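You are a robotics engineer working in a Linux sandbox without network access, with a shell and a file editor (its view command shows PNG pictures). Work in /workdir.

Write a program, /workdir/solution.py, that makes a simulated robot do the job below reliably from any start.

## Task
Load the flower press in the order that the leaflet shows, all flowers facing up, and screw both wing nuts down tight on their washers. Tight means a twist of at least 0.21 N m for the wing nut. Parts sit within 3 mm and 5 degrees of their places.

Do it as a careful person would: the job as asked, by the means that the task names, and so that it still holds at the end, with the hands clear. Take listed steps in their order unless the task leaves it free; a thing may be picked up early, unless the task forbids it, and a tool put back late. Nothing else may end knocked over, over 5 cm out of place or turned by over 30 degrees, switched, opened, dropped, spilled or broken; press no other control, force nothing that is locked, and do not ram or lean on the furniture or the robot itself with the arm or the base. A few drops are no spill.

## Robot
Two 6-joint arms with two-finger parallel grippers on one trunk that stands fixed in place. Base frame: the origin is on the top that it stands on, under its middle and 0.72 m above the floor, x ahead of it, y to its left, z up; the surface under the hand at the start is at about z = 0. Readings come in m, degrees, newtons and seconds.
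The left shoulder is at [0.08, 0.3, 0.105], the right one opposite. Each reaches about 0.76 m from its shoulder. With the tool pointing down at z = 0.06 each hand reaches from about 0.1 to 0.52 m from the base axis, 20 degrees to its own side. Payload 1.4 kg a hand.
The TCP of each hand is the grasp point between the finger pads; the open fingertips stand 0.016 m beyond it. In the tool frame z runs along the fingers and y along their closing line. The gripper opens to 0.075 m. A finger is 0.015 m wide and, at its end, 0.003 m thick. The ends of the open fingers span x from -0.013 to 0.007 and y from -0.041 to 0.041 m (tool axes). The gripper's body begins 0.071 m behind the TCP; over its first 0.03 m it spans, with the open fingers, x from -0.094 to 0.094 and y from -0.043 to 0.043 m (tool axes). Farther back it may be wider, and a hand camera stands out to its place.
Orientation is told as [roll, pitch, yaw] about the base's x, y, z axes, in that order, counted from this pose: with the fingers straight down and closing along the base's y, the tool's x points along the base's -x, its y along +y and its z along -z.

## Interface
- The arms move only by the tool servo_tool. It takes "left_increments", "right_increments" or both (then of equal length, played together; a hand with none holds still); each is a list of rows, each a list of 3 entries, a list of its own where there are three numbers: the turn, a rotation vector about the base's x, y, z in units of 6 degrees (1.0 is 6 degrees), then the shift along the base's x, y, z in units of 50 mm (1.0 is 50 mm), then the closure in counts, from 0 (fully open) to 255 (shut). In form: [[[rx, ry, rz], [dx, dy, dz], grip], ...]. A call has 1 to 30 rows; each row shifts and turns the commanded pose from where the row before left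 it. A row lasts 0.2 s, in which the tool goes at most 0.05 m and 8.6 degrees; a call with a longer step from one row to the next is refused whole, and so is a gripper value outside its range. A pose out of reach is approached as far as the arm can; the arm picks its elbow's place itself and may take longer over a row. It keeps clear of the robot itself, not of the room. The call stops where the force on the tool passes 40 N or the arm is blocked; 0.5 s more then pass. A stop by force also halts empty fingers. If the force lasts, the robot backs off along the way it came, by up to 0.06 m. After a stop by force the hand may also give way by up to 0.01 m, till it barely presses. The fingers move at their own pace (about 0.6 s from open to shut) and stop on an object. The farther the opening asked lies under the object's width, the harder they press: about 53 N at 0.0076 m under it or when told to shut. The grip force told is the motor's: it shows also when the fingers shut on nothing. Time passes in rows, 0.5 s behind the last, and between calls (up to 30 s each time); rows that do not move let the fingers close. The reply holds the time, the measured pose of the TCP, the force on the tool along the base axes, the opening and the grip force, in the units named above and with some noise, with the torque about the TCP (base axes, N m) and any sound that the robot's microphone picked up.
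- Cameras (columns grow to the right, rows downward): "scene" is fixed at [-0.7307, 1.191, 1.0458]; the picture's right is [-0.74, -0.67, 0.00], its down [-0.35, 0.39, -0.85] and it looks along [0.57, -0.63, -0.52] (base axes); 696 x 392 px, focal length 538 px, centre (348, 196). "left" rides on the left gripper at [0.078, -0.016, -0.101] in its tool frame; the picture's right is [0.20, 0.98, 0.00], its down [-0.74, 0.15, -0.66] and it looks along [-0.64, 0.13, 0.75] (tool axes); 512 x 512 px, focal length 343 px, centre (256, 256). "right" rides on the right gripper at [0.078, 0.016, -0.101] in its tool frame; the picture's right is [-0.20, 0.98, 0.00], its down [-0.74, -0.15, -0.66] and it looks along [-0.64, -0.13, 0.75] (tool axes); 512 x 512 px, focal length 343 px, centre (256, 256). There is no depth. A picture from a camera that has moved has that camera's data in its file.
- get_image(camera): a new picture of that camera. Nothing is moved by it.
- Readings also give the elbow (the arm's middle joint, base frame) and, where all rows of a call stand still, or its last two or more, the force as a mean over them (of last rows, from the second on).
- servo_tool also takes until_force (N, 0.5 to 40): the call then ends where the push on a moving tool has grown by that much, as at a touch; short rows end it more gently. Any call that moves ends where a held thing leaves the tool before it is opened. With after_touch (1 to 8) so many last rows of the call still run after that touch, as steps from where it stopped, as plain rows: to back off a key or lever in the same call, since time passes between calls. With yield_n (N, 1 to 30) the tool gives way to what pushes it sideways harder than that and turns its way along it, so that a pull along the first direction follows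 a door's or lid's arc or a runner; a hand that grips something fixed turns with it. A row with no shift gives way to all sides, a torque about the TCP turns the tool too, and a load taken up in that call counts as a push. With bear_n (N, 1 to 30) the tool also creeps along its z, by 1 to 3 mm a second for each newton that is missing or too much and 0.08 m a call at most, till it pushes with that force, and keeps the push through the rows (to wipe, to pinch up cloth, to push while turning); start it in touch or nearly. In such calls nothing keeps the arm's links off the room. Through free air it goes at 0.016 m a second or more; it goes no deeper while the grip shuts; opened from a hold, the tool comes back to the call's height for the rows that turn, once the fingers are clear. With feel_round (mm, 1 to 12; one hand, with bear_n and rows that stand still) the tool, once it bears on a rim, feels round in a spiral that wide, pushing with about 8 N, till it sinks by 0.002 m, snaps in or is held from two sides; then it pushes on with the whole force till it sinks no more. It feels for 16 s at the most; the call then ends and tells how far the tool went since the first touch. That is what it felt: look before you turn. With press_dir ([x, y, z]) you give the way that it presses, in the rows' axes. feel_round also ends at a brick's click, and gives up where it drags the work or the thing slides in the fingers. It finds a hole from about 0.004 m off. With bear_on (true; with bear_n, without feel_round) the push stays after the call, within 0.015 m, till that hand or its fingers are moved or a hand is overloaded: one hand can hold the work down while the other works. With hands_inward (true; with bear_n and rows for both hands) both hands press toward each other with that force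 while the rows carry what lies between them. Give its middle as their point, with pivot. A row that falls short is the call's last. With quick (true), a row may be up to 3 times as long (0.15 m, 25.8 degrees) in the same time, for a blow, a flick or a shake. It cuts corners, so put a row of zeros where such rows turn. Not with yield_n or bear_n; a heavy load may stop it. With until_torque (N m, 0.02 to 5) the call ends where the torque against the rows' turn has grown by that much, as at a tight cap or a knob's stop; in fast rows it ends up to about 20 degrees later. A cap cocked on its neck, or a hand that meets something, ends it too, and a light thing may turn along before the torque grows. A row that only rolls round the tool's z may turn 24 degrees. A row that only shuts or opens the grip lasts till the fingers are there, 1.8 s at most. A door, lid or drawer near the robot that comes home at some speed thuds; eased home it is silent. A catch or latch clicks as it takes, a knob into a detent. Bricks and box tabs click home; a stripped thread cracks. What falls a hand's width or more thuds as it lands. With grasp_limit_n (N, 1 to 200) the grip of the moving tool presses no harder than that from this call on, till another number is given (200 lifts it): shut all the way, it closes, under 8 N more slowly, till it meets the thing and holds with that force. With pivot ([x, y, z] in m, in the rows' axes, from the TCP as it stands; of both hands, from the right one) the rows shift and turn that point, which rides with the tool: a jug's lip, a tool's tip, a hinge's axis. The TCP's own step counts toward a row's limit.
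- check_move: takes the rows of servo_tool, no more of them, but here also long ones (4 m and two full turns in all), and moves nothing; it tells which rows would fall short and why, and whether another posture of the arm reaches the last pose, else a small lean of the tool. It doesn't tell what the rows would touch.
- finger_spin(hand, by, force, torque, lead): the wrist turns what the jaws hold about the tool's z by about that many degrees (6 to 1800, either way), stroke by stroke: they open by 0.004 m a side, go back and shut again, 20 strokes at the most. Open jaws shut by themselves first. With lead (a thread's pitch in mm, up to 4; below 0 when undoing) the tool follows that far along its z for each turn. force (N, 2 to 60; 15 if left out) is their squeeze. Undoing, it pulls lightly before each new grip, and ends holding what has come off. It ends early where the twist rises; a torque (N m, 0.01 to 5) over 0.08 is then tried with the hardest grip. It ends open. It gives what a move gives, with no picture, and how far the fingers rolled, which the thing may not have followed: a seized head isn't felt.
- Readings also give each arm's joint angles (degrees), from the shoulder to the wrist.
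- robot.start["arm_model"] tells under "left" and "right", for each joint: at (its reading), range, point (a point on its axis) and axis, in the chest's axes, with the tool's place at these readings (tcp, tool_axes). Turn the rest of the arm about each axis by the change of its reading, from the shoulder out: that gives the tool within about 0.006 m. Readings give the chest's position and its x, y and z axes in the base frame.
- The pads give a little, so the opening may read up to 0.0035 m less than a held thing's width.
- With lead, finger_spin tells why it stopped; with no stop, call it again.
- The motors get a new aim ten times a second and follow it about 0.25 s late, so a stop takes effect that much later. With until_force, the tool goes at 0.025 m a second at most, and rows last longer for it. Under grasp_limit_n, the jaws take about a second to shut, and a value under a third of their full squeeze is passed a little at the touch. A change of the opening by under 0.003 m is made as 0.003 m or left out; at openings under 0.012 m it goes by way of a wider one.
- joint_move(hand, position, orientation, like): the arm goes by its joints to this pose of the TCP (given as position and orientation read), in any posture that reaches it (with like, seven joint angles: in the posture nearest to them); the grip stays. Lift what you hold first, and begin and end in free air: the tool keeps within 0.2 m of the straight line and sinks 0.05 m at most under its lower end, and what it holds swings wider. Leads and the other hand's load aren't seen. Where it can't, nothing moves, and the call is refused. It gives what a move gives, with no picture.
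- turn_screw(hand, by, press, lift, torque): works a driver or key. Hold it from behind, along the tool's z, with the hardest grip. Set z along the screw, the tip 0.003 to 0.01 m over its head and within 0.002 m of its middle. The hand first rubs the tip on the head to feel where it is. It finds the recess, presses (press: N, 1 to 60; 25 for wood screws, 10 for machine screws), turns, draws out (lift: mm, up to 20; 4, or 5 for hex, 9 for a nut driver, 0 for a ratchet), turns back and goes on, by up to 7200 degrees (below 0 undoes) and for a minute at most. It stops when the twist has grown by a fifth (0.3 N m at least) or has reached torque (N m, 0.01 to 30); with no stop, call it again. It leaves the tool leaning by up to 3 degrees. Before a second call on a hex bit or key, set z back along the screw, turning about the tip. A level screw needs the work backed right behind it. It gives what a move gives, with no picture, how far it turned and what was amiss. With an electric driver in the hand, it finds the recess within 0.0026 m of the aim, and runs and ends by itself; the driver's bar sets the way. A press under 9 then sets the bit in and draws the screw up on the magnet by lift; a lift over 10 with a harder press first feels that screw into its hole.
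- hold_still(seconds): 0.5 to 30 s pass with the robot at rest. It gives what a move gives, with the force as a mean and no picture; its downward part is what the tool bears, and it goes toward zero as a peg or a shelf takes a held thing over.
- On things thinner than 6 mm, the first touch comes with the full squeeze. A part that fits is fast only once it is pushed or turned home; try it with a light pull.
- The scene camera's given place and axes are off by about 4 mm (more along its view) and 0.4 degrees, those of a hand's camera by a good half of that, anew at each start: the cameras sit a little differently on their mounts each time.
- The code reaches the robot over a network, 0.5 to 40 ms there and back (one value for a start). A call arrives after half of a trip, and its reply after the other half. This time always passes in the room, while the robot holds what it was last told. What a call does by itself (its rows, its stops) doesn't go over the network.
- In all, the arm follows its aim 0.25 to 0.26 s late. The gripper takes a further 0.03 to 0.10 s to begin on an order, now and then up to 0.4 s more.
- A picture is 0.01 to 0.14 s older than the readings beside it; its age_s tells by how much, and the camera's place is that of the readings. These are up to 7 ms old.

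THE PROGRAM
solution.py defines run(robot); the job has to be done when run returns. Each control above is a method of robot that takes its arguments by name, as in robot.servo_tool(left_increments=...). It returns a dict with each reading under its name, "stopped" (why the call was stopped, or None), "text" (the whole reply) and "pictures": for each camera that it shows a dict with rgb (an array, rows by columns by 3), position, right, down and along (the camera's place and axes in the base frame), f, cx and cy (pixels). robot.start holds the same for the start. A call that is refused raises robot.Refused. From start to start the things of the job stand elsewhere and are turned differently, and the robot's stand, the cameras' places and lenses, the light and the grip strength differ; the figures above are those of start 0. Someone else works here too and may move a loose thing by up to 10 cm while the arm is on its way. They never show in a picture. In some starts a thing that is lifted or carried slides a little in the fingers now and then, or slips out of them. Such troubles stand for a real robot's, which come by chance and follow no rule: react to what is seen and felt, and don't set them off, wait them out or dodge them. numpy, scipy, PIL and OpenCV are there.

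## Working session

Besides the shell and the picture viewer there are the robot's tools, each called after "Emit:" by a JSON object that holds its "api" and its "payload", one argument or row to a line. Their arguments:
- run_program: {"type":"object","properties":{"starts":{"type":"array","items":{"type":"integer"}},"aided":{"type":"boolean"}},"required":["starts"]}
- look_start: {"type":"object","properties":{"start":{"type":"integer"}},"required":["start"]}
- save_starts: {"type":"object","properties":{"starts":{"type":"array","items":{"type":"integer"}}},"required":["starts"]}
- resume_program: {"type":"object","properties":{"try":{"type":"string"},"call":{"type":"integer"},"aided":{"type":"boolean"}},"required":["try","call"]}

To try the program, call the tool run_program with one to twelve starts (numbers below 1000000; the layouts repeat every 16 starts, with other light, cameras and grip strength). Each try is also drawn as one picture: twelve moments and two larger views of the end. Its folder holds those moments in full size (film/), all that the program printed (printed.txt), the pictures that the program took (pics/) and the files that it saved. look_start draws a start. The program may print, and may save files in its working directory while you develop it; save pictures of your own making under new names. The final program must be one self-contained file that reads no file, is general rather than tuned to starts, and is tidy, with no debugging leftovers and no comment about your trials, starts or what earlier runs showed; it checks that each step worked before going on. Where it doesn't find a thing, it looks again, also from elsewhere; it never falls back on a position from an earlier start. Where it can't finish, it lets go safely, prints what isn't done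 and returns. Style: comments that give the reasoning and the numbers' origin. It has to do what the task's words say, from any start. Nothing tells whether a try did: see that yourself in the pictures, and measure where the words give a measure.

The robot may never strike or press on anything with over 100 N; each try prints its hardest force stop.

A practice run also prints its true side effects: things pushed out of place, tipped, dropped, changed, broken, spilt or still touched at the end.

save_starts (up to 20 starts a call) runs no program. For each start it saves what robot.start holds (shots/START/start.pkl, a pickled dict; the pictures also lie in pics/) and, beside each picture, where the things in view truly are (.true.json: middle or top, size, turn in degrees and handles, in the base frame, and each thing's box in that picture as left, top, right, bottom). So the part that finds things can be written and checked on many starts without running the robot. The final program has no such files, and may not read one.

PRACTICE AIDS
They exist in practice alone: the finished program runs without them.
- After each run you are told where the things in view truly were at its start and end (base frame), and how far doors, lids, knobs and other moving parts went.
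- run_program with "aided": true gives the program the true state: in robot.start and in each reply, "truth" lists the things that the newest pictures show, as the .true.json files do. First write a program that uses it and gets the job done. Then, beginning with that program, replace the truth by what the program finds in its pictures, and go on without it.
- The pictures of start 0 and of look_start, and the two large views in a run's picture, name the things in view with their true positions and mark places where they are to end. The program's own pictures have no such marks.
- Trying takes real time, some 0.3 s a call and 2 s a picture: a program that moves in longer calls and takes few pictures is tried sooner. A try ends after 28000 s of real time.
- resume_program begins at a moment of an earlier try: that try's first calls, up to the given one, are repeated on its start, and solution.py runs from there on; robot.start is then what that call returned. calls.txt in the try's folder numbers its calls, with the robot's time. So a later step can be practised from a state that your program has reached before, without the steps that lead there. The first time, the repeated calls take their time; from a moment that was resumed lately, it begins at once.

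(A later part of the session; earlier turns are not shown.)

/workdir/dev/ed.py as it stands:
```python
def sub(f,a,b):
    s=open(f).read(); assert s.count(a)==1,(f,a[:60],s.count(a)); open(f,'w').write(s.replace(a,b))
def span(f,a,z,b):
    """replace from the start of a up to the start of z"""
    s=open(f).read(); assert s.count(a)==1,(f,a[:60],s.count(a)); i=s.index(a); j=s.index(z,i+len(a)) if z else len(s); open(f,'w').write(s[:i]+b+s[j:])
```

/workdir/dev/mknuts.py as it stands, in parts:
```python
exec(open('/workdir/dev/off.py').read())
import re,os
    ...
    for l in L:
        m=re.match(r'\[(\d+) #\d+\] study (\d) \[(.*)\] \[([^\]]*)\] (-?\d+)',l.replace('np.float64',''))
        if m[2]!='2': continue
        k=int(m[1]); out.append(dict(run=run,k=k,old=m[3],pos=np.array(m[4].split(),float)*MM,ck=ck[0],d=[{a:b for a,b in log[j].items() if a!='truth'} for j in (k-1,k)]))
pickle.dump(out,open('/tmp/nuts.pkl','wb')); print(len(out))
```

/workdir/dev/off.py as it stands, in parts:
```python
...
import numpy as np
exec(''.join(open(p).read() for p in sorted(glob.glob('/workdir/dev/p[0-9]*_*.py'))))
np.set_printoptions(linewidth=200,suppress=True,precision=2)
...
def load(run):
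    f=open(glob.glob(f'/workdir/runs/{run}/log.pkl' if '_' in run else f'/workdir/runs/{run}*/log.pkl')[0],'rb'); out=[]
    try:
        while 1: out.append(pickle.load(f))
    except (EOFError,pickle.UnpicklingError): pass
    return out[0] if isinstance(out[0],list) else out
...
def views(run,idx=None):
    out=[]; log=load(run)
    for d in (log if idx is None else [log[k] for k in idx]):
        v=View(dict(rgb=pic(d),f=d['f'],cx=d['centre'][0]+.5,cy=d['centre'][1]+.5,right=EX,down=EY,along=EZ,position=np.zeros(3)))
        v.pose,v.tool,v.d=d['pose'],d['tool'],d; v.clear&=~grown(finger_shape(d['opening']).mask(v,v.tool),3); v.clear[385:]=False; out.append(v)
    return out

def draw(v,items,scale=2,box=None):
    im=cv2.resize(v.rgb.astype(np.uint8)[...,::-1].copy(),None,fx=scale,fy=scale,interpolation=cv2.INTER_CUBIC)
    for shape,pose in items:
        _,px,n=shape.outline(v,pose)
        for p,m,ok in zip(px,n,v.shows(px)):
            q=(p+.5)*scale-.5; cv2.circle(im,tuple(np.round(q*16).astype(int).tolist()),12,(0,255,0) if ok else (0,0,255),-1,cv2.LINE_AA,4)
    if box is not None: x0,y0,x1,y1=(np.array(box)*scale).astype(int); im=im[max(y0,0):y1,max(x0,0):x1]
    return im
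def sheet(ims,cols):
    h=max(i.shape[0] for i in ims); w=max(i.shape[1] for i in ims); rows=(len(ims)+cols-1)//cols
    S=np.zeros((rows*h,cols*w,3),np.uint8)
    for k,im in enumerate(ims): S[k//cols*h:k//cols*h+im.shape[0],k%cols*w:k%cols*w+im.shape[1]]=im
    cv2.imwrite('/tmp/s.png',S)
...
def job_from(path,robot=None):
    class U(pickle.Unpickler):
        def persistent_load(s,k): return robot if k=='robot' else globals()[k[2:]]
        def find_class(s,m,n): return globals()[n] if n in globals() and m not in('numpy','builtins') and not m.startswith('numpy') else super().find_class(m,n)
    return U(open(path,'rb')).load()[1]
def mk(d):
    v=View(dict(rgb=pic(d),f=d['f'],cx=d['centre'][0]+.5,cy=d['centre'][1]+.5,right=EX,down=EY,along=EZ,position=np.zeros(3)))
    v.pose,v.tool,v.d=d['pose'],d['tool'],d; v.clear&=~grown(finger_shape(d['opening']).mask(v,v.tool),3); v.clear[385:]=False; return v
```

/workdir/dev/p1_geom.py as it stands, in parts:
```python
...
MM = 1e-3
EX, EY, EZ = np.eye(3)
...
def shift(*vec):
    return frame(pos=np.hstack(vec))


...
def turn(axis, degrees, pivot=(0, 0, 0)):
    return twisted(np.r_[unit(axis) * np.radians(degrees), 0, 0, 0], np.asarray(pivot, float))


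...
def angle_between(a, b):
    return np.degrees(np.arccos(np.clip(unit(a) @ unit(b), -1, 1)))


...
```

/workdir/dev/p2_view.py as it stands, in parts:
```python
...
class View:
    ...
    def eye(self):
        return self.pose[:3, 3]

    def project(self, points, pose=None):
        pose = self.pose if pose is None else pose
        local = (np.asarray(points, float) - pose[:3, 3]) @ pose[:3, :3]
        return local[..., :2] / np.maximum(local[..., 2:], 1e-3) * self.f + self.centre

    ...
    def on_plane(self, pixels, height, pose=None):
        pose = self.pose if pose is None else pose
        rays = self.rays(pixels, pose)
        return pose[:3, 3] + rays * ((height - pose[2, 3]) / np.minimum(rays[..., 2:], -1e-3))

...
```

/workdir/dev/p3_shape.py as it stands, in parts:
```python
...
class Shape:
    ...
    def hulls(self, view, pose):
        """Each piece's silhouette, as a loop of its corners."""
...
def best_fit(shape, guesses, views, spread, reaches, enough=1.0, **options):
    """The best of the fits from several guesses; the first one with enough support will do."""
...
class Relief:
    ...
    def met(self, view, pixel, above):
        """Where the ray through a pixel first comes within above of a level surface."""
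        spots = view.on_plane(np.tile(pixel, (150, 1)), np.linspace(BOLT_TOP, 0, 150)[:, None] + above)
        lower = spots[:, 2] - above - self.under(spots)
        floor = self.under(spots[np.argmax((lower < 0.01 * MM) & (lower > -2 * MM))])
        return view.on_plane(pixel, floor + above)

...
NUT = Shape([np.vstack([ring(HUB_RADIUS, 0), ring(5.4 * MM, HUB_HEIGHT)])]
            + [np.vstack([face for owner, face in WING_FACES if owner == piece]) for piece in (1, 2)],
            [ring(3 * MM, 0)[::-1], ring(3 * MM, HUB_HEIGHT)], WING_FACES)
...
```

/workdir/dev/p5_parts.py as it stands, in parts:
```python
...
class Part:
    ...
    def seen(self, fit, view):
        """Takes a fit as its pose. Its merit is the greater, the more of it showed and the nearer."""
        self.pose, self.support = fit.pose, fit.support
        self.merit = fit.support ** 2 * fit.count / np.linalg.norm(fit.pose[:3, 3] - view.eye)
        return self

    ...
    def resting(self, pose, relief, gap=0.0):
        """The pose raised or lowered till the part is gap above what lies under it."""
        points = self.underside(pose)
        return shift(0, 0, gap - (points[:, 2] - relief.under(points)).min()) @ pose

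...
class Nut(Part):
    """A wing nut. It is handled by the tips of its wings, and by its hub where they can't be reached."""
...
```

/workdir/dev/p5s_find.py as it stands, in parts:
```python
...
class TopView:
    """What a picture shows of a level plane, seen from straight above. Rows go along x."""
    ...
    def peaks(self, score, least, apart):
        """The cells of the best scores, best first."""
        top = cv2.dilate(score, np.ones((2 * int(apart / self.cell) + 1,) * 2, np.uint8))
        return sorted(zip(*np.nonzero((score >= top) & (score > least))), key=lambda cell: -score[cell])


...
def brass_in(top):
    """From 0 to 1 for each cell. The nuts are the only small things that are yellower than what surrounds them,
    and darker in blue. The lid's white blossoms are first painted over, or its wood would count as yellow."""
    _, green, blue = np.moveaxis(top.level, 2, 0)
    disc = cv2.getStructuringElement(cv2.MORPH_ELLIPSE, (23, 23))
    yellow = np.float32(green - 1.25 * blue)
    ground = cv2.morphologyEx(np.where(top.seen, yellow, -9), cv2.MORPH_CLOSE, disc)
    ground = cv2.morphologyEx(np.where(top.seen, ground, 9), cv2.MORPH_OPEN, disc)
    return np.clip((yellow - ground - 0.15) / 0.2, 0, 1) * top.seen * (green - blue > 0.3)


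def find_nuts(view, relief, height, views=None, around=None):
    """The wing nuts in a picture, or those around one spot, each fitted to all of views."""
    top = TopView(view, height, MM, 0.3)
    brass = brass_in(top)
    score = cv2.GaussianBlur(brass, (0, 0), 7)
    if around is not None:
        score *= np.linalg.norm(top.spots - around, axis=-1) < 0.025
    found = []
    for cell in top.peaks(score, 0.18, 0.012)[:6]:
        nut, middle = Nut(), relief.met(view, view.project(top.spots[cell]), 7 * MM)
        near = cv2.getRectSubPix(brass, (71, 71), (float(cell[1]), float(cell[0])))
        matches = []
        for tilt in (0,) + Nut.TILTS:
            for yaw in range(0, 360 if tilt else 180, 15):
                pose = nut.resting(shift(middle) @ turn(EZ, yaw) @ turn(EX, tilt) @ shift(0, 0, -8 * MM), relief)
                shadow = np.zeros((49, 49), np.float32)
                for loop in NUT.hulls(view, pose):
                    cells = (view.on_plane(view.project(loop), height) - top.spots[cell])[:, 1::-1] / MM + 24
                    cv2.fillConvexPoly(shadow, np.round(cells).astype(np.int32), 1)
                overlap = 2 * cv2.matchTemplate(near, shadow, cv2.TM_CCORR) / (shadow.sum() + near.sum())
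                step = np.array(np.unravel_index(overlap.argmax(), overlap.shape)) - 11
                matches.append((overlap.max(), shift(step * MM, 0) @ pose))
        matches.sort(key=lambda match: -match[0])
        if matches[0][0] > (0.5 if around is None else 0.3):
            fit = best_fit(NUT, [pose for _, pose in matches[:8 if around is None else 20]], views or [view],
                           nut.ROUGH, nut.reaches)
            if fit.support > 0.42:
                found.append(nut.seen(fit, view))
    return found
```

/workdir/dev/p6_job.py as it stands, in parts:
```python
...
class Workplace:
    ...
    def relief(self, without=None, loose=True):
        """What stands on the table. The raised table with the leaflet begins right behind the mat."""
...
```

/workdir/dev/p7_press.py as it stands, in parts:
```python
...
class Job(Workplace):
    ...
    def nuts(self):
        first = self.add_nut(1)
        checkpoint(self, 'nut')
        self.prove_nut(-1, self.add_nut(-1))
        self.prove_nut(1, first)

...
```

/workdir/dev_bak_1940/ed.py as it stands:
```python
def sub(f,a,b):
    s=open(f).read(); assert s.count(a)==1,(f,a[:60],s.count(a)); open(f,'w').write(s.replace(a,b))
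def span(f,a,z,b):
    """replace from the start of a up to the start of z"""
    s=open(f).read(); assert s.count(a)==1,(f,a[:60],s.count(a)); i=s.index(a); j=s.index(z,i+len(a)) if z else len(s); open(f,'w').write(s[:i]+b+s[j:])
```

View /tmp/s.png

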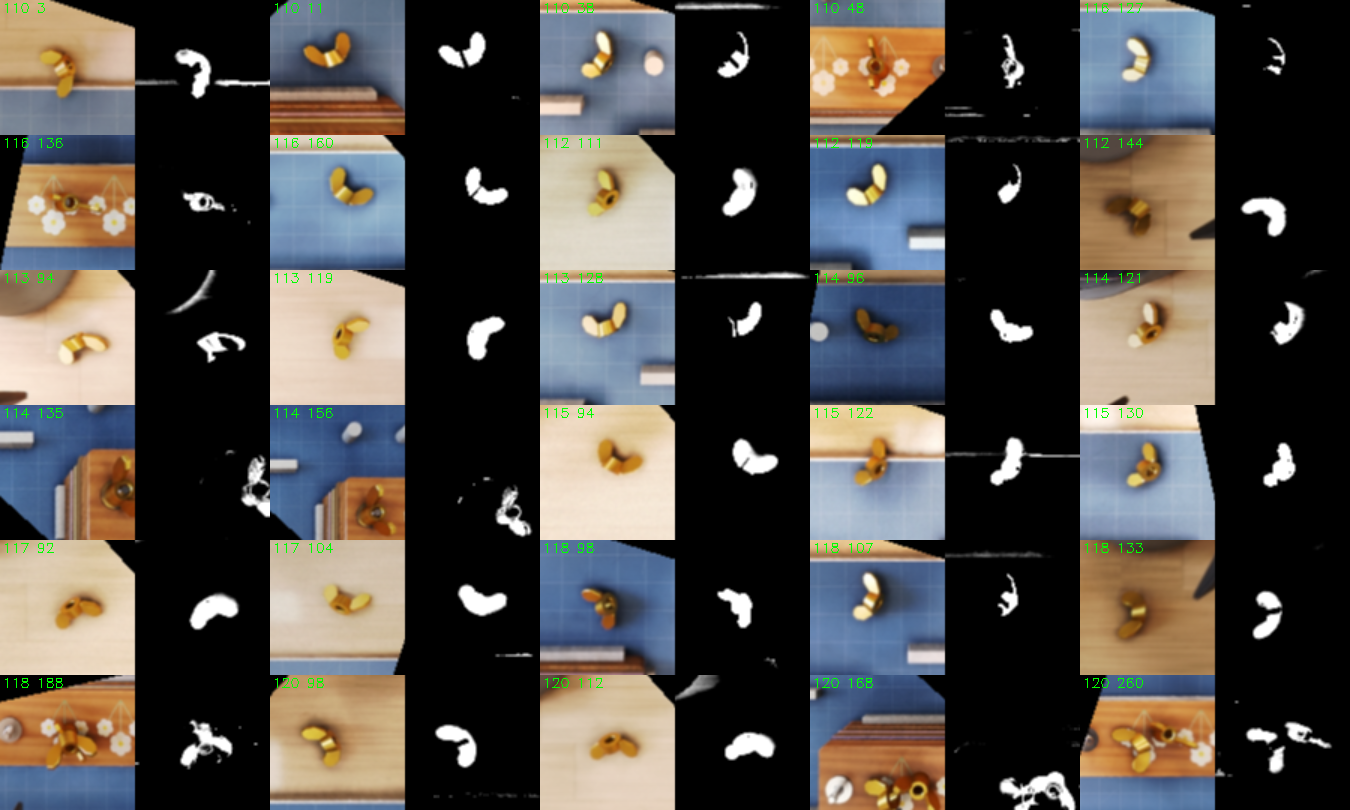

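```bash
cd /workdir/dev; cat > /tmp/e.py <<'E'
import sys; sys.path.insert(0,'/workdir/dev')
from ed import *
sub('p5s_find.py','(green - blue > 0.3)','(green - blue > 0.15)')
span('p5s_find.py','def find_nuts(view',None,'''def find_nuts(view, relief, height, views=None, around=None):
    """The wing nuts in a picture, or those around one spot, each fitted to all of views."""
    def silhouette(pose, spot, size):
        out = np.zeros((size, size), np.float32)
        for loop in NUT.hulls(view, pose):
            cells = (view.on_plane(view.project(loop), height) - spot)[:, 1::-1] / MM + size // 2
            cv2.fillConvexPoly(out, np.round(cells).astype(np.int32), 1)
        return out

    top = TopView(view, height, MM, 0.3)
    brass = brass_in(top)
    score = cv2.GaussianBlur(brass, (0, 0), 7)
    if around is not None:
        score *= np.linalg.norm(top.spots - around, axis=-1) < 0.025
    found = []
    for cell in top.peaks(score, 0.18, 0.012)[:6]:
        nut, spot = Nut(), top.spots[cell]
        middle = relief.met(view, view.project(spot), 7 * MM)
        near = cv2.getRectSubPix(brass, (71, 71), (float(cell[1]), float(cell[0])))
        matches = []
        for tilt in (0,) + Nut.TILTS:
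            for yaw in range(0, 360 if tilt else 180, 15):
                pose = nut.resting(shift(middle) @ turn(EZ, yaw) @ turn(EX, tilt) @ shift(0, 0, -8 * MM), relief)
                shadow = silhouette(pose, spot, 49)
                overlap = 2 * cv2.matchTemplate(near, shadow, cv2.TM_CCORR) / (shadow.sum() + near.sum())
                step = np.array(np.unravel_index(overlap.argmax(), overlap.shape)) - 11
                scale = (view.eye[2] - middle[2]) / (view.eye[2] - height)
                matches.append((overlap.max(), shift(step * MM * scale, 0) @ pose))
        matches.sort(key=lambda match: -match[0])
        if matches[0][0] > (0.5 if around is None else 0.3):
            fit = best_fit(NUT, [pose for _, pose in matches[:8 if around is None else 20]], views or [view],
                           nut.ROUGH, nut.reaches)
            shadow = silhouette(fit.pose, spot, 71)
            # Where edges are many, a wrong fit can have this much support, but then it does not cover brass.
            debug('cand', round(angle_between(fit.pose[:3, 2], EZ)), round(fit.support, 2), round((shadow * near).sum() / shadow.sum(), 2), round(matches[0][0], 2)) if VERBOSE else None
            if fit.support > 0.36 and (shadow * near).sum() > 0.45 * shadow.sum():
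                found.append(nut.seen(fit, view))
    return found
''')
E
python3 /tmp/e.py; cat > /tmp/a.py <<'E'
exec(open('/workdir/dev/off.py').read())
import time
N=pickle.load(open('/tmp/nuts.pkl','rb')); VERBOSE=True; L=[]
def debug(*a): L.append(tuple(round(float(x),2) for x in a[1:]))
for o in N[int(sys.argv[1])::2]:
    vs=[mk(d) for d in o['d']]; job=job_from(o['ck']); relief=job.relief(loose=False); L.clear()
    spot=o['pos']+[0,0,.008 if o['pos'][2]>.04 else -.003]
    for v in vs: find_nuts(v,relief,spot[2],vs,spot)
    print(o['run'][-3:],o['k'],(o['pos']*1e3).round().astype(int),o['old'].replace('(','').replace(')','')[:28],'|',*L)
E
(python3 /tmp/a.py 0 > /tmp/o0 & python3 /tmp/a.py 1 > /tmp/o1; wait); cat /tmp/o0 /tmp/o1 | sort -k1,1n -k2,2n | sed 's/\.0,/,/g'
```

```text
110 3 [-136   47    8] 96, 0.58, 96, 0.6, 96, 0.6 | (97, 0.57, 0.87, 0.75) (97, 0.57, 0.79, 0.75)
110 7 [-83  98  15] 113, 0.48, 129, 0.44, 119, 0 | (118, 0.68, 0.48, 0.63) (118, 0.68, 0.72, 0.7)
110 11 [-55  55  15] 113, 0.64, 116, 0.69, 116, 0 | (117, 0.72, 0.69, 0.79) (117, 0.72, 0.93, 0.88)
110 16 [ -1 -33  49] 1, 0.52 | (1, 0.5, 0.68, 0.79) (1, 0.5, 0.47, 0.62)
110 38 [ -86 -106   15] 117, 0.65, 116, 0.68, 116, 0 | (119, 0.73, 0.98, 0.96) (118, 0.73, 0.68, 0.79)
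110 43 [-86  36  15] 116, 0.62, 117, 0.65, 116, 0 | (120, 0.72, 0.95, 0.94) (120, 0.72, 0.65, 0.78)
110 48 [ 2 38 50] 1, 0.57 | (1, 0.53, 0.8, 0.89) (1, 0.53, 0.55, 0.69)
112 111 [-207   74    9] 118, 0.6, 118, 0.6, 118, 0.6 | (118, 0.6, 0.9, 0.94) (118, 0.6, 0.93, 0.91)
112 115 [-91  37  13] 109, 0.27, 100, 0.58, 100, 0 | (100, 0.59, 0.92, 0.86) (102, 0.59, 0.93, 0.9)
112 119 [-86 103  15] 117, 0.66, 118, 0.67 | (118, 0.67, 0.89, 0.85) (118, 0.67, 0.71, 0.76)
112 124 [ -1 -39  49] 2, 0.39 | (2, 0.39, 0.47, 0.62) (2, 0.39, 0.65, 0.78)
112 144 [-193  -22    9] 118, 0.52, 118, 0.51, 118, 0 | (119, 0.51, 0.97, 0.94) (119, 0.51, 0.93, 0.92)
112 209 [  1 -39  60] 22, 0.46 | (6, 0.27, 0.75, 0.7) (1, 0.34, 0.67, 0.67)
113 94 [-210    2    8] 117, 0.64, 118, 0.64, 117, 0 | (118, 0.64, 0.97, 0.9) (117, 0.64, 0.5, 0.67)
113 99 [ -1 -36  50] 1, 0.51 | (1, 0.51, 0.6, 0.76) (1, 0.51, 0.59, 0.75)
113 119 [-180  103    9] 125, 0.35, 118, 0.63, 118, 0 | (118, 0.62, 0.97, 0.92) (118, 0.63, 0.96, 0.92)
113 123 [-85  41  15] 104, 0.33, 119, 0.69, 119, 0 | (119, 0.69, 0.89, 0.79) (119, 0.69, 0.89, 0.9)
113 128 [-85 103  14] 118, 0.72, 117, 0.73, 117, 0 | (117, 0.73, 0.94, 0.72) (117, 0.73, 0.66, 0.62)
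113 133 [-1 39 50] 2, 0.56 | (2, 0.56, 0.81, 0.9) (2, 0.56, 0.66, 0.72)
114 96 [-81  13  15] 119, 0.56, 118, 0.57, 118, 0 | (118, 0.57, 0.86, 0.92) (118, 0.57, 0.88, 0.94)
114 101 [  4 -38  50] 1, 0.5 | (1, 0.5, 0.63, 0.77) (1, 0.51, 0.37, 0.52)
114 121 [-192  -34    9] 118, 0.62, 118, 0.62, 120, 0 | (118, 0.62, 0.93, 0.95) (112, 0.28, 0.66, 0.8)
114 127 [  48 -133   18] 6, 0.17 |
114 135 [ -21 -106   28] 120, 0.33 |
114 149 [  74 -105   13] 102, 0.15 |
114 156 [ -28 -108   52] 155, 0.26 | (2, 0.34, 0.57, 0.66) (1, 0.53, 0.58, 0.73)
114 200 [-192  -34    9] 119, 0.61, 119, 0.61, 119, 0 | (119, 0.61, 0.59, 0.86) (119, 0.61, 0.92, 0.94)
115 94 [-201   64    9] 116, 0.64, 116, 0.64, 116, 0 | (116, 0.64, 0.88, 0.9) (116, 0.64, 0.92, 0.9)
115 99 [  0 -40  49] 1, 0.48 | (1, 0.48, 0.7, 0.81) (1, 0.48, 0.7, 0.75)
115 122 [-117   83   16] 136, 0.53, 136, 0.53, 137, 0 | (136, 0.53, 0.84, 0.78) (137, 0.53, 0.88, 0.82)
115 126 [-79  36  13] 130, 0.24, 100, 0.61 | (99, 0.61, 0.45, 0.61) (99, 0.61, 0.92, 0.91)
115 130 [-91  69  15] 117, 0.5, 118, 0.51, 118, 0. | (118, 0.51, 0.91, 0.78) (118, 0.51, 0.92, 0.89)
115 135 [ 1 38 50] 1, 0.48 | (1, 0.48, 0.79, 0.88) (1, 0.48, 0.62, 0.72)
116 123 [-122    7   14] 147, 0.51, 147, 0.52, 147, 0 | (147, 0.52, 0.73, 0.74) (147, 0.52, 0.91, 0.89)
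116 127 [-84  42  13] 132, 0.28, 99, 0.64 | (99, 0.64, 0.93, 0.9) (99, 0.64, 0.4, 0.58)
116 131 [ -87 -106   15] 117, 0.72, 118, 0.72, 118, 0 | (118, 0.72, 0.77, 0.81) (118, 0.72, 0.71, 0.68)
116 136 [ -3 -34  49] 9, 0.3, 1, 0.51 | (1, 0.51, 0.72, 0.85) (1, 0.51, 0.58, 0.75)
116 156 [-128   96    9] 120, 0.59, 118, 0.59, 121, 0 | (118, 0.59, 0.88, 0.76) (123, 0.57, 0.37, 0.54)
116 160 [-88  37  15] 118, 0.67, 118, 0.66, 120, 0 | (119, 0.66, 0.85, 0.91) (120, 0.66, 0.93, 0.85)
116 165 [-3 37 50] 1, 0.51 | (1, 0.52, 0.81, 0.87) (1, 0.52, 0.72, 0.83)
117 92 [-186   37    9] 119, 0.58, 119, 0.58, 119, 0 | (119, 0.58, 0.89, 0.89) (119, 0.59, 0.96, 0.91)
117 97 [  0 -31  48] 3, 0.23 | (1, 0.41, 0.7, 0.81) (1, 0.4, 0.62, 0.78)
117 104 [-154  102    9] 118, 0.53, 118, 0.53, 118, 0 | (118, 0.53, 0.93, 0.84) (118, 0.53, 0.96, 0.93)
117 109 [-86  36  15] 119, 0.59, 121, 0.6, 119, 0. | (121, 0.6, 0.89, 0.76) (121, 0.6, 0.87, 0.74)
118 98 [-69  75  15] 119, 0.42, 119, 0.44, 119, 0 | (119, 0.44, 0.82, 0.89) (118, 0.44, 0.9, 0.92)
118 103 [-106 -148   13] 101, 0.2, 100, 0.53, 100, 0. | (100, 0.53, 0.78, 0.89) (100, 0.53, 0.84, 0.91)
118 107 [-92 105  14] 114, 0.57, 117, 0.61, 119, 0 | (117, 0.61, 0.98, 0.92) (117, 0.61, 0.64, 0.74)
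118 112 [ -1 -40  49] 0, 0.43 | (0, 0.42, 0.4, 0.57) (0, 0.42, 0.65, 0.75)
118 133 [-178  -56   10] 117, 0.47, 124, 0.48, 124, 0 | (124, 0.48, 0.92, 0.93) (124, 0.48, 0.77, 0.87)
118 139 [-91  34  16] 117, 0.28, 120, 0.55, 122, 0 | (122, 0.55, 0.9, 0.89) (122, 0.54, 0.88, 0.87)
118 188 [  2 -41  58] 16, 0.41 | (16, 0.37, 0.76, 0.71) (8, 0.25, 0.77, 0.79)
118 236 [  7 -40  48] 9, 0.2 | (10, 0.25, 0.67, 0.73) (17, 0.41, 0.78, 0.73)
120 98 [-163  -88    9] 118, 0.59, 117, 0.59, 118, 0 | (117, 0.59, 0.91, 0.87) (118, 0.59, 0.9, 0.82)
120 103 [ -6 -37  50] 3, 0.23 | (1, 0.5, 0.48, 0.68) (1, 0.5, 0.56, 0.6)
120 112 [-204   30    9] 119, 0.58, 119, 0.58, 119, 0 | (119, 0.58, 0.85, 0.91) (119, 0.57, 0.94, 0.9)
120 117 [ -21 -101   25] 106, 0.32 |
120 168 [-35 -55  51] 138, 0.28 | (1, 0.52, 0.63, 0.6) (129, 0.32, 0.6, 0.57)
120 214 [-29 -86  32] 149, 0.24 |
120 260 [  0 -44  57] 100, 0.43, 100, 0.43, 100, 0 | (100, 0.43, 0.57, 0.61) (2, 0.42, 0.59, 0.5) (100, 0.43, 0.61, 0.58) (100, 0.43, 0.61, 0.57)
```

```bash
cd /workdir/dev; grep -E "on bolt|RECOVER|DONE scr|DONE tig| start " ../runs/032_start113/debug.txt | sed 's/np.float64//g' | cut -c1-110 | awk 'NR<18 || NR>28' | head -40; cat > /tmp/a.py <<'E'
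exec(open('/workdir/dev/off.py').read())
import re
L=open('/workdir/runs/032_start113/debug.txt').read().split('\n')
ks=[int(re.match(r'\[(\d+)',l)[1]) for l in L if 'RECOVER' in l]
ims=[draw(v,[],1.5,(100,60,420,385)) for v in views('032_start113',[ks[0]-1,ks[0],ks[-1]])]
sheet(ims,3)
E
python3 /tmp/a.py
```

```text
[90 #382] start right 138
[91 #384] on bolt 52.1 136 0.18 expected False
[105 #452] on bolt 56.5 49 0.5 expected ((56.2), 49)
[106 #461] on bolt 55.8 152 0.43 expected ((56.3), -23)
[107 #470] on bolt 55.0 -28 0.47 expected ((55.3), -23)
[108 #481] on bolt 54.5 151 0.35 expected ((54.5), 156)
[109 #490] on bolt 53.6 -28 0.46 expected ((54.1), -23)
[110 #501] on bolt 53.1 152 0.45 expected ((53.1), 156)
[111 #510] on bolt 53.3 -27 0.46 expected ((52.6), -24)
[112 #522] on bolt 53.3 153 0.44 expected ((52.8), 156)
[113 #533] on bolt 51.7 153 0.42 expected ((52.8), -24)
[114 #544] on bolt 51.1 152 0.44 expected ((51.2), -24)
[115 #556] on bolt 50.7 153 0.43 expected ((50.6), -24)
[116 #565] on bolt 51.6 153 0.37 expected ((50.2), -23)
[116 #590] DONE screwing a wing nut on 789.5
[116 #590] start left 84
[117 #594] on bolt 53.1 98 0.22 expected False
[150 #821] on bolt 51.2 -76 0.53 expected ((51.5), -77)
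[151 #837] on bolt 51.3 166 0.55 expected ((50.8), 155)
[151 #860] DONE screwing a wing nut on 1211.5
[152 #864] on bolt 51.7 138 0.52 expected ((51.2), 130)
[152 #873] DONE tightening a wing nut again 1226.3
[153 #878] on bolt 50.7 13 0.31 expected ((51.2), 9)
[153 #878] RECOVER the wing nut is not on its bolt
[154 #881] on bolt 50.7 13 0.32 expected ((51.2), 9)
[154 #881] RECOVER the wing nut is not on its bolt
[155 #884] on bolt 50.8 13 0.33 expected ((51.2), 9)
[155 #884] RECOVER the wing nut is not on its bolt
[156 #887] on bolt 50.7 14 0.32 expected ((51.2), 9)
[156 #887] RECOVER the wing nut is not on its bolt
[157 #890] on bolt 50.6 14 0.34 expected ((51.2), 9)
[157 #890] RECOVER the wing nut is not on its bolt
[158 #893] on bolt 50.6 14 0.34 expected ((51.2), 9)
[158 #893] RECOVER the wing nut is not on its bolt
```

View /tmp/s.png

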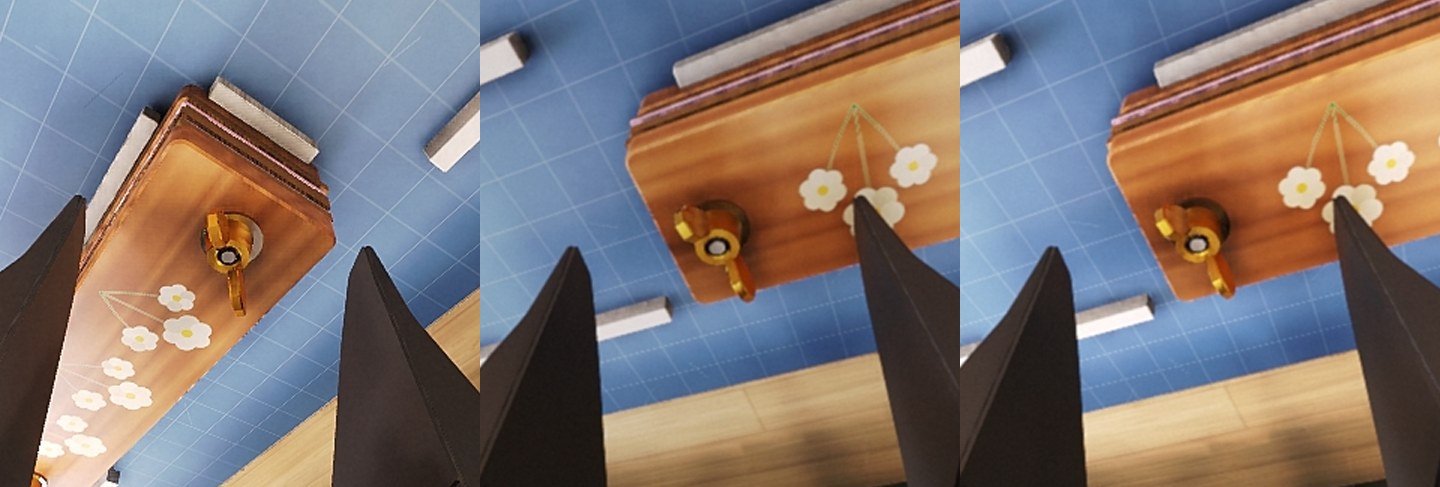

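```bash
cd /workdir/dev; ls -la; wc -l p[0-9]*_*.py; cat build.py; cat dbg.py; cat full.py
```

```text
total 928
drwxr-xr-x 2 agent agent   4096 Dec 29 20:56 .
drwxr-xr-x 9 agent agent   4096 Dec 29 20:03 ..
-rw-r--r-- 1 agent agent    256 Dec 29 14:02 build.py
-rw-r--r-- 1 agent agent 483630 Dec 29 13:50 cal.pkl
-rw-r--r-- 1 agent agent   4296 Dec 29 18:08 dbg.py
-rw-r--r-- 1 agent agent   1655 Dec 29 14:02 e1.py
-rw-r--r-- 1 agent agent   2688 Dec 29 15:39 e10.py
-rw-r--r-- 1 agent agent   2196 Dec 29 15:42 e11.py
-rw-r--r-- 1 agent agent   1691 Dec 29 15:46 e12.py
-rw-r--r-- 1 agent agent   2009 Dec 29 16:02 e13.py
-rw-r--r-- 1 agent agent   1280 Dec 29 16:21 e14.py
-rw-r--r-- 1 agent agent   1430 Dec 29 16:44 e15.py
-rw-r--r-- 1 agent agent    550 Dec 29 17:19 e16.py
-rw-r--r-- 1 agent agent    174 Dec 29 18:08 e17.py
-rw-r--r-- 1 agent agent   1081 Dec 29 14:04 e2.py
-rw-r--r-- 1 agent agent   1414 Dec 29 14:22 e3.py
-rw-r--r-- 1 agent agent   1310 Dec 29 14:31 e4.py
-rw-r--r-- 1 agent agent    694 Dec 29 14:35 e5.py
-rw-r--r-- 1 agent agent   3950 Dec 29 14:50 e6.py
-rw-r--r-- 1 agent agent   1352 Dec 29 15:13 e7.py
-rw-r--r-- 1 agent agent   2198 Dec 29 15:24 e8.py
-rw-r--r-- 1 agent agent   3239 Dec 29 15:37 e9.py
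-rw-r--r-- 1 agent agent    347 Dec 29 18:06 ed.py
-rw-r--r-- 1 agent agent     50 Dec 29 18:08 full.py
-rw-r--r-- 1 agent agent    825 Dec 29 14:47 lg.py
-rw-r--r-- 1 agent agent    742 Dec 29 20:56 mknuts.py
-rw-r--r-- 1 agent agent   1503 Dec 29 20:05 mkset.py
-rw-r--r-- 1 agent agent   3470 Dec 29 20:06 off.py
-rw-r--r-- 1 agent agent   2871 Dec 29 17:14 p1_geom.py
-rw-r--r-- 1 agent agent  13091 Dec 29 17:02 p2_view.py
-rw-r--r-- 1 agent agent  12500 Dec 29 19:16 p3_shape.py
-rw-r--r-- 1 agent agent   3622 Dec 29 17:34 p3r_read.py
-rw-r--r-- 1 agent agent  22758 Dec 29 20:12 p4_arm.py
-rw-r--r-- 1 agent agent   9186 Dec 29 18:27 p5_parts.py
-rw-r--r-- 1 agent agent  12201 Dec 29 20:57 p5s_find.py
-rw-r--r-- 1 agent agent  22711 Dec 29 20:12 p6_job.py
-rw-r--r-- 1 agent agent  22032 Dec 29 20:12 p7_press.py
-rwxr-xr-x 1 agent agent    416 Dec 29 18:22 rp.sh
-rw-r--r-- 1 agent agent    614 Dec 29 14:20 sheet.py
-rw-r--r-- 1 agent agent   1145 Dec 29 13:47 t1.py
-rw-r--r-- 1 agent agent    767 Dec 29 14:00 t10.py
-rw-r--r-- 1 agent agent   1044 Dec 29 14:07 t11.py
-rw-r--r-- 1 agent agent    792 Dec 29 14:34 t12.py
-rw-r--r-- 1 agent agent    650 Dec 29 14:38 t13.py
-rw-r--r-- 1 agent agent    681 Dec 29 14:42 t14.py
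-rw-r--r-- 1 agent agent   3129 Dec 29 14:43 t15.py
-rw-r--r-- 1 agent agent   1766 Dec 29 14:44 t16.py
-rw-r--r-- 1 agent agent   1165 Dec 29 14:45 t17.py
-rw-r--r-- 1 agent agent   1412 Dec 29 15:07 t18.py
-rw-r--r-- 1 agent agent    241 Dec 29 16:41 t19.py
-rw-r--r-- 1 agent agent    819 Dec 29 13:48 t2.py
-rw-r--r-- 1 agent agent    597 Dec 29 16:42 t20.py
-rw-r--r-- 1 agent agent    302 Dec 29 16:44 t21.py
-rw-r--r-- 1 agent agent    976 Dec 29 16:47 t22.py
-rw-r--r-- 1 agent agent    477 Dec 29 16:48 t23.py
-rw-r--r-- 1 agent agent   1634 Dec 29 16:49 t24.py
-rw-r--r-- 1 agent agent    958 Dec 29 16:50 t25.py
-rw-r--r-- 1 agent agent    547 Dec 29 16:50 t26.py
-rw-r--r-- 1 agent agent    861 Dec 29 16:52 t27.py
-rw-r--r-- 1 agent agent    794 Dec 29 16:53 t28.py
-rw-r--r-- 1 agent agent    767 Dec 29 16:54 t29.py
-rw-r--r-- 1 agent agent   2400 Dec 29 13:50 t3.py
-rw-r--r-- 1 agent agent    972 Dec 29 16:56 t30.py
-rw-r--r-- 1 agent agent   1214 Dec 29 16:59 t31.py
-rw-r--r-- 1 agent agent   1370 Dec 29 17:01 t32.py
-rw-r--r-- 1 agent agent   2598 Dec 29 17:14 t33.py
-rw-r--r-- 1 agent agent    947 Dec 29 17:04 t34.py
-rw-r--r-- 1 agent agent   1414 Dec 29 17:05 t35.py
-rw-r--r-- 1 agent agent   1069 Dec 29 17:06 t36.py
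-rw-r--r-- 1 agent agent    923 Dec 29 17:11 t37.py
-rw-r--r-- 1 agent agent    460 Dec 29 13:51 t4.py
-rw-r--r-- 1 agent agent    338 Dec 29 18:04 t40.py
-rw-r--r-- 1 agent agent    456 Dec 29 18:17 t41.py
-rw-r--r-- 1 agent agent    311 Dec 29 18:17 t42.py
-rw-r--r-- 1 agent agent    739 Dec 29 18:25 t43.py
-rw-r--r-- 1 agent agent    697 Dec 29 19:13 t44.py
-rw-r--r-- 1 agent agent   2599 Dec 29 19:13 t45.py
-rw-r--r-- 1 agent agent   2722 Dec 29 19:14 t46.py
-rw-r--r-- 1 agent agent    557 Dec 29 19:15 t47.py
-rw-r--r-- 1 agent agent    785 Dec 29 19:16 t48.py
-rw-r--r-- 1 agent agent    437 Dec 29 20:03 t49.py
-rw-r--r-- 1 agent agent   1835 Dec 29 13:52 t5.py
-rw-r--r-- 1 agent agent   1841 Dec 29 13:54 t6.py
-rw-r--r-- 1 agent agent    684 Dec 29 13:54 t7.py
-rw-r--r-- 1 agent agent    723 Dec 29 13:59 t8.py
-rw-r--r-- 1 agent agent    710 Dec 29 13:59 t9.py
-rw-r--r-- 1 agent agent   1617 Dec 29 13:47 v0.py
-rw-r--r-- 1 agent agent   4041 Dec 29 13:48 v1.py
   101 p1_geom.py
   227 p2_view.py
   224 p3_shape.py
    59 p3r_read.py
   420 p4_arm.py
   178 p5_parts.py
   207 p5s_find.py
   407 p6_job.py
   442 p7_press.py
  2265 total
import sys,glob
parts=sorted(glob.glob('/workdir/dev/p[0-9]*_*.py'))
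src=''.join(open(p).read() for p in parts)
for e in sys.argv[1:]: src+='\n\n'+open('/workdir/dev/'+e).read()
open('/workdir/solution.py','w').write(src)
compile(src,'solution.py','exec')
import pickle,sys
np.set_printoptions(linewidth=200,suppress=True,precision=2)
def show(t): return np.r_[np.degrees(t[:3]),t[3:]*1e3]
def sp(T): return show(twist_between(np.eye(4),T))
DBG=open('debug.txt','w')
def debug(*a): print('[%d #%d]'%(len(LOG)-1,SPY[0].n),*a,file=DBG,flush=True)
SPY=[]
class Spy:
    def __init__(s,robot): s.r=robot; s.start=robot.start; s.Refused=robot.Refused; s.f=open('replies.txt','w'); s.n=0; s.truth=None; SPY.append(s)
    def __getattr__(s,name):
        fn=getattr(s.r,name)
        def call(**k):
            r=fn(**k); s.n+=1
            if r.get('truth'): s.truth=r['truth']
            a={x:(np.round(np.sum([np.r_[np.array(w[0])*6,np.array(w[1])*50] for w in y],0),2).tolist(),len(y),y[-1][2]) if x.endswith('increments') else y for x,y in k.items()}
            other='right_' if 'left' in str(k) else 'left_'
            s.f.write('#%d %s %s\n   stopped=%r %s\n'%(s.n,name,a,r.get('stopped'),' | '.join(l for l in r['text'].split('\n') if not l.startswith((other,'chest')) and 'elbow:' not in l) if name!='get_image' else '')); s.f.flush()
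            return r
        return call
REAL_LOOK=Arm.look
LOG=[]; LOGF=open('log.pkl','wb')
def look(a,afresh=False,tag=''):
    v=REAL_LOOK(a,afresh); tag=tag or sys._getframe(1).f_code.co_name; v.fixed=v.surprise is not None; v.n=len(LOG)
    if afresh or not v.fixed or np.abs(show(v.surprise)).max()>2.5: debug('look',len(LOG),a.hand[0],tag,show(v.surprise) if v.fixed else 'UNFIXED')
    d=dict(tag=tag,hand=a.hand,rgb=cv2.imencode('.png',v.rgb.astype(np.uint8))[1],fixed=v.fixed,f=v.f,centre=v.centre,pose=v.pose,tool=v.tool,opening=a.opening,truth=getattr(a.robot,'truth',None)); pickle.dump(d,LOGF); LOGF.flush(); LOG.append(0); return v
Arm.look=look
def spy(a,target,dist,yaw,pitch,pixel=(256,110)):
    T=tool_pose((0,0,0),yaw,pitch); C=T@a.camera
    ray=unit(C[:3,:3]@np.r_[(np.array(pixel)-256)/343,1])
    return shift(np.array(target)-dist*ray-C[:3,3])@T
def things(robot,name):
    t=robot.truth; t=t['things'] if isinstance(t,dict) else t
    return [x for x in t if name in x['name'] and x['centre'][2]>-.02]
def flat(o,depth=0):
    """objects -> plain data"""
    if isinstance(o,(Arm,)): return ('Arm',o.hand)
    return o
def checkpoint(job,name):
    """Saves the job's state; resume at call SPY[0].n."""
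    import io
    class P(pickle.Pickler):
        def persistent_id(s,o):
            if isinstance(o,Spy): return 'robot'
            if isinstance(o,type) and globals().get(o.__name__) is o: return 'c:'+o.__name__
            for k in('SHEET','BOARD','NUT','WASHER'):
                if o is globals()[k]: return 'c:'+k
    def plain(o):
        return o
    for a in job.arms: a.reply={k:v for k,v in a.reply.items() if k!='pictures'}; a.tip_views=[None]*len(a.tip_views)
    with open('ck_%s.pkl'%name,'wb') as f: P(f,protocol=2).dump((SPY[0].n,job))
    debug('checkpoint',name,SPY[0].n)
def restore(robot,path):
    class U(pickle.Unpickler):
        def persistent_load(s,k): return robot if k=='robot' else globals()[k[2:]]
    n,job=U(open(path,'rb')).load(); robot.n=n
    return job
REAL_PLAY=Arm.play_rows; MOVF=open('moves.pkl','wb')
def play_rows(a,aims,**o):
    before=(a.aim,a.told,a.joints)
    try: return REAL_PLAY(a,aims,**o)
    finally:
        pickle.dump(dict(n=SPY[0].n,hand=a.hand,before=before,aims=aims[-4:],count=len(aims),told=a.told,joints=a.joints,options=o,force=a.force,torque=a.torque,stopped=a.reply['stopped'],load=a.load.name if a.load else None,by=sys._getframe(2).f_code.co_name+'/'+sys._getframe(3).f_code.co_name,t=a.reply['time_s']),MOVF); MOVF.flush()
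Arm.play_rows=play_rows
def restore_any(robot,name):
    import glob
    for p in sorted(glob.glob('/workdir/runs/*/ck_%s.pkl'%name),reverse=True):
        try: job=restore(robot,p)
        except Exception as e: continue
        a=job.active
        if np.abs(np.array(a.reply[a.hand+'_position'])-robot.start[a.hand+'_position']).max()<.0004 and abs(a.reply['time_s']-robot.start['time_s'])<3:
            debug('restored',p); fresh=Job.__new__(Job)
            for k,v in dict(stray=None).items():
                if not hasattr(job,k): setattr(job,k,v)
            for a in job.arms: a.kin.limits[2,0]=np.radians(32)
            return job
    raise SystemExit('no checkpoint')
REAL_RUN=run
def run(robot): REAL_RUN(Spy(robot))
```

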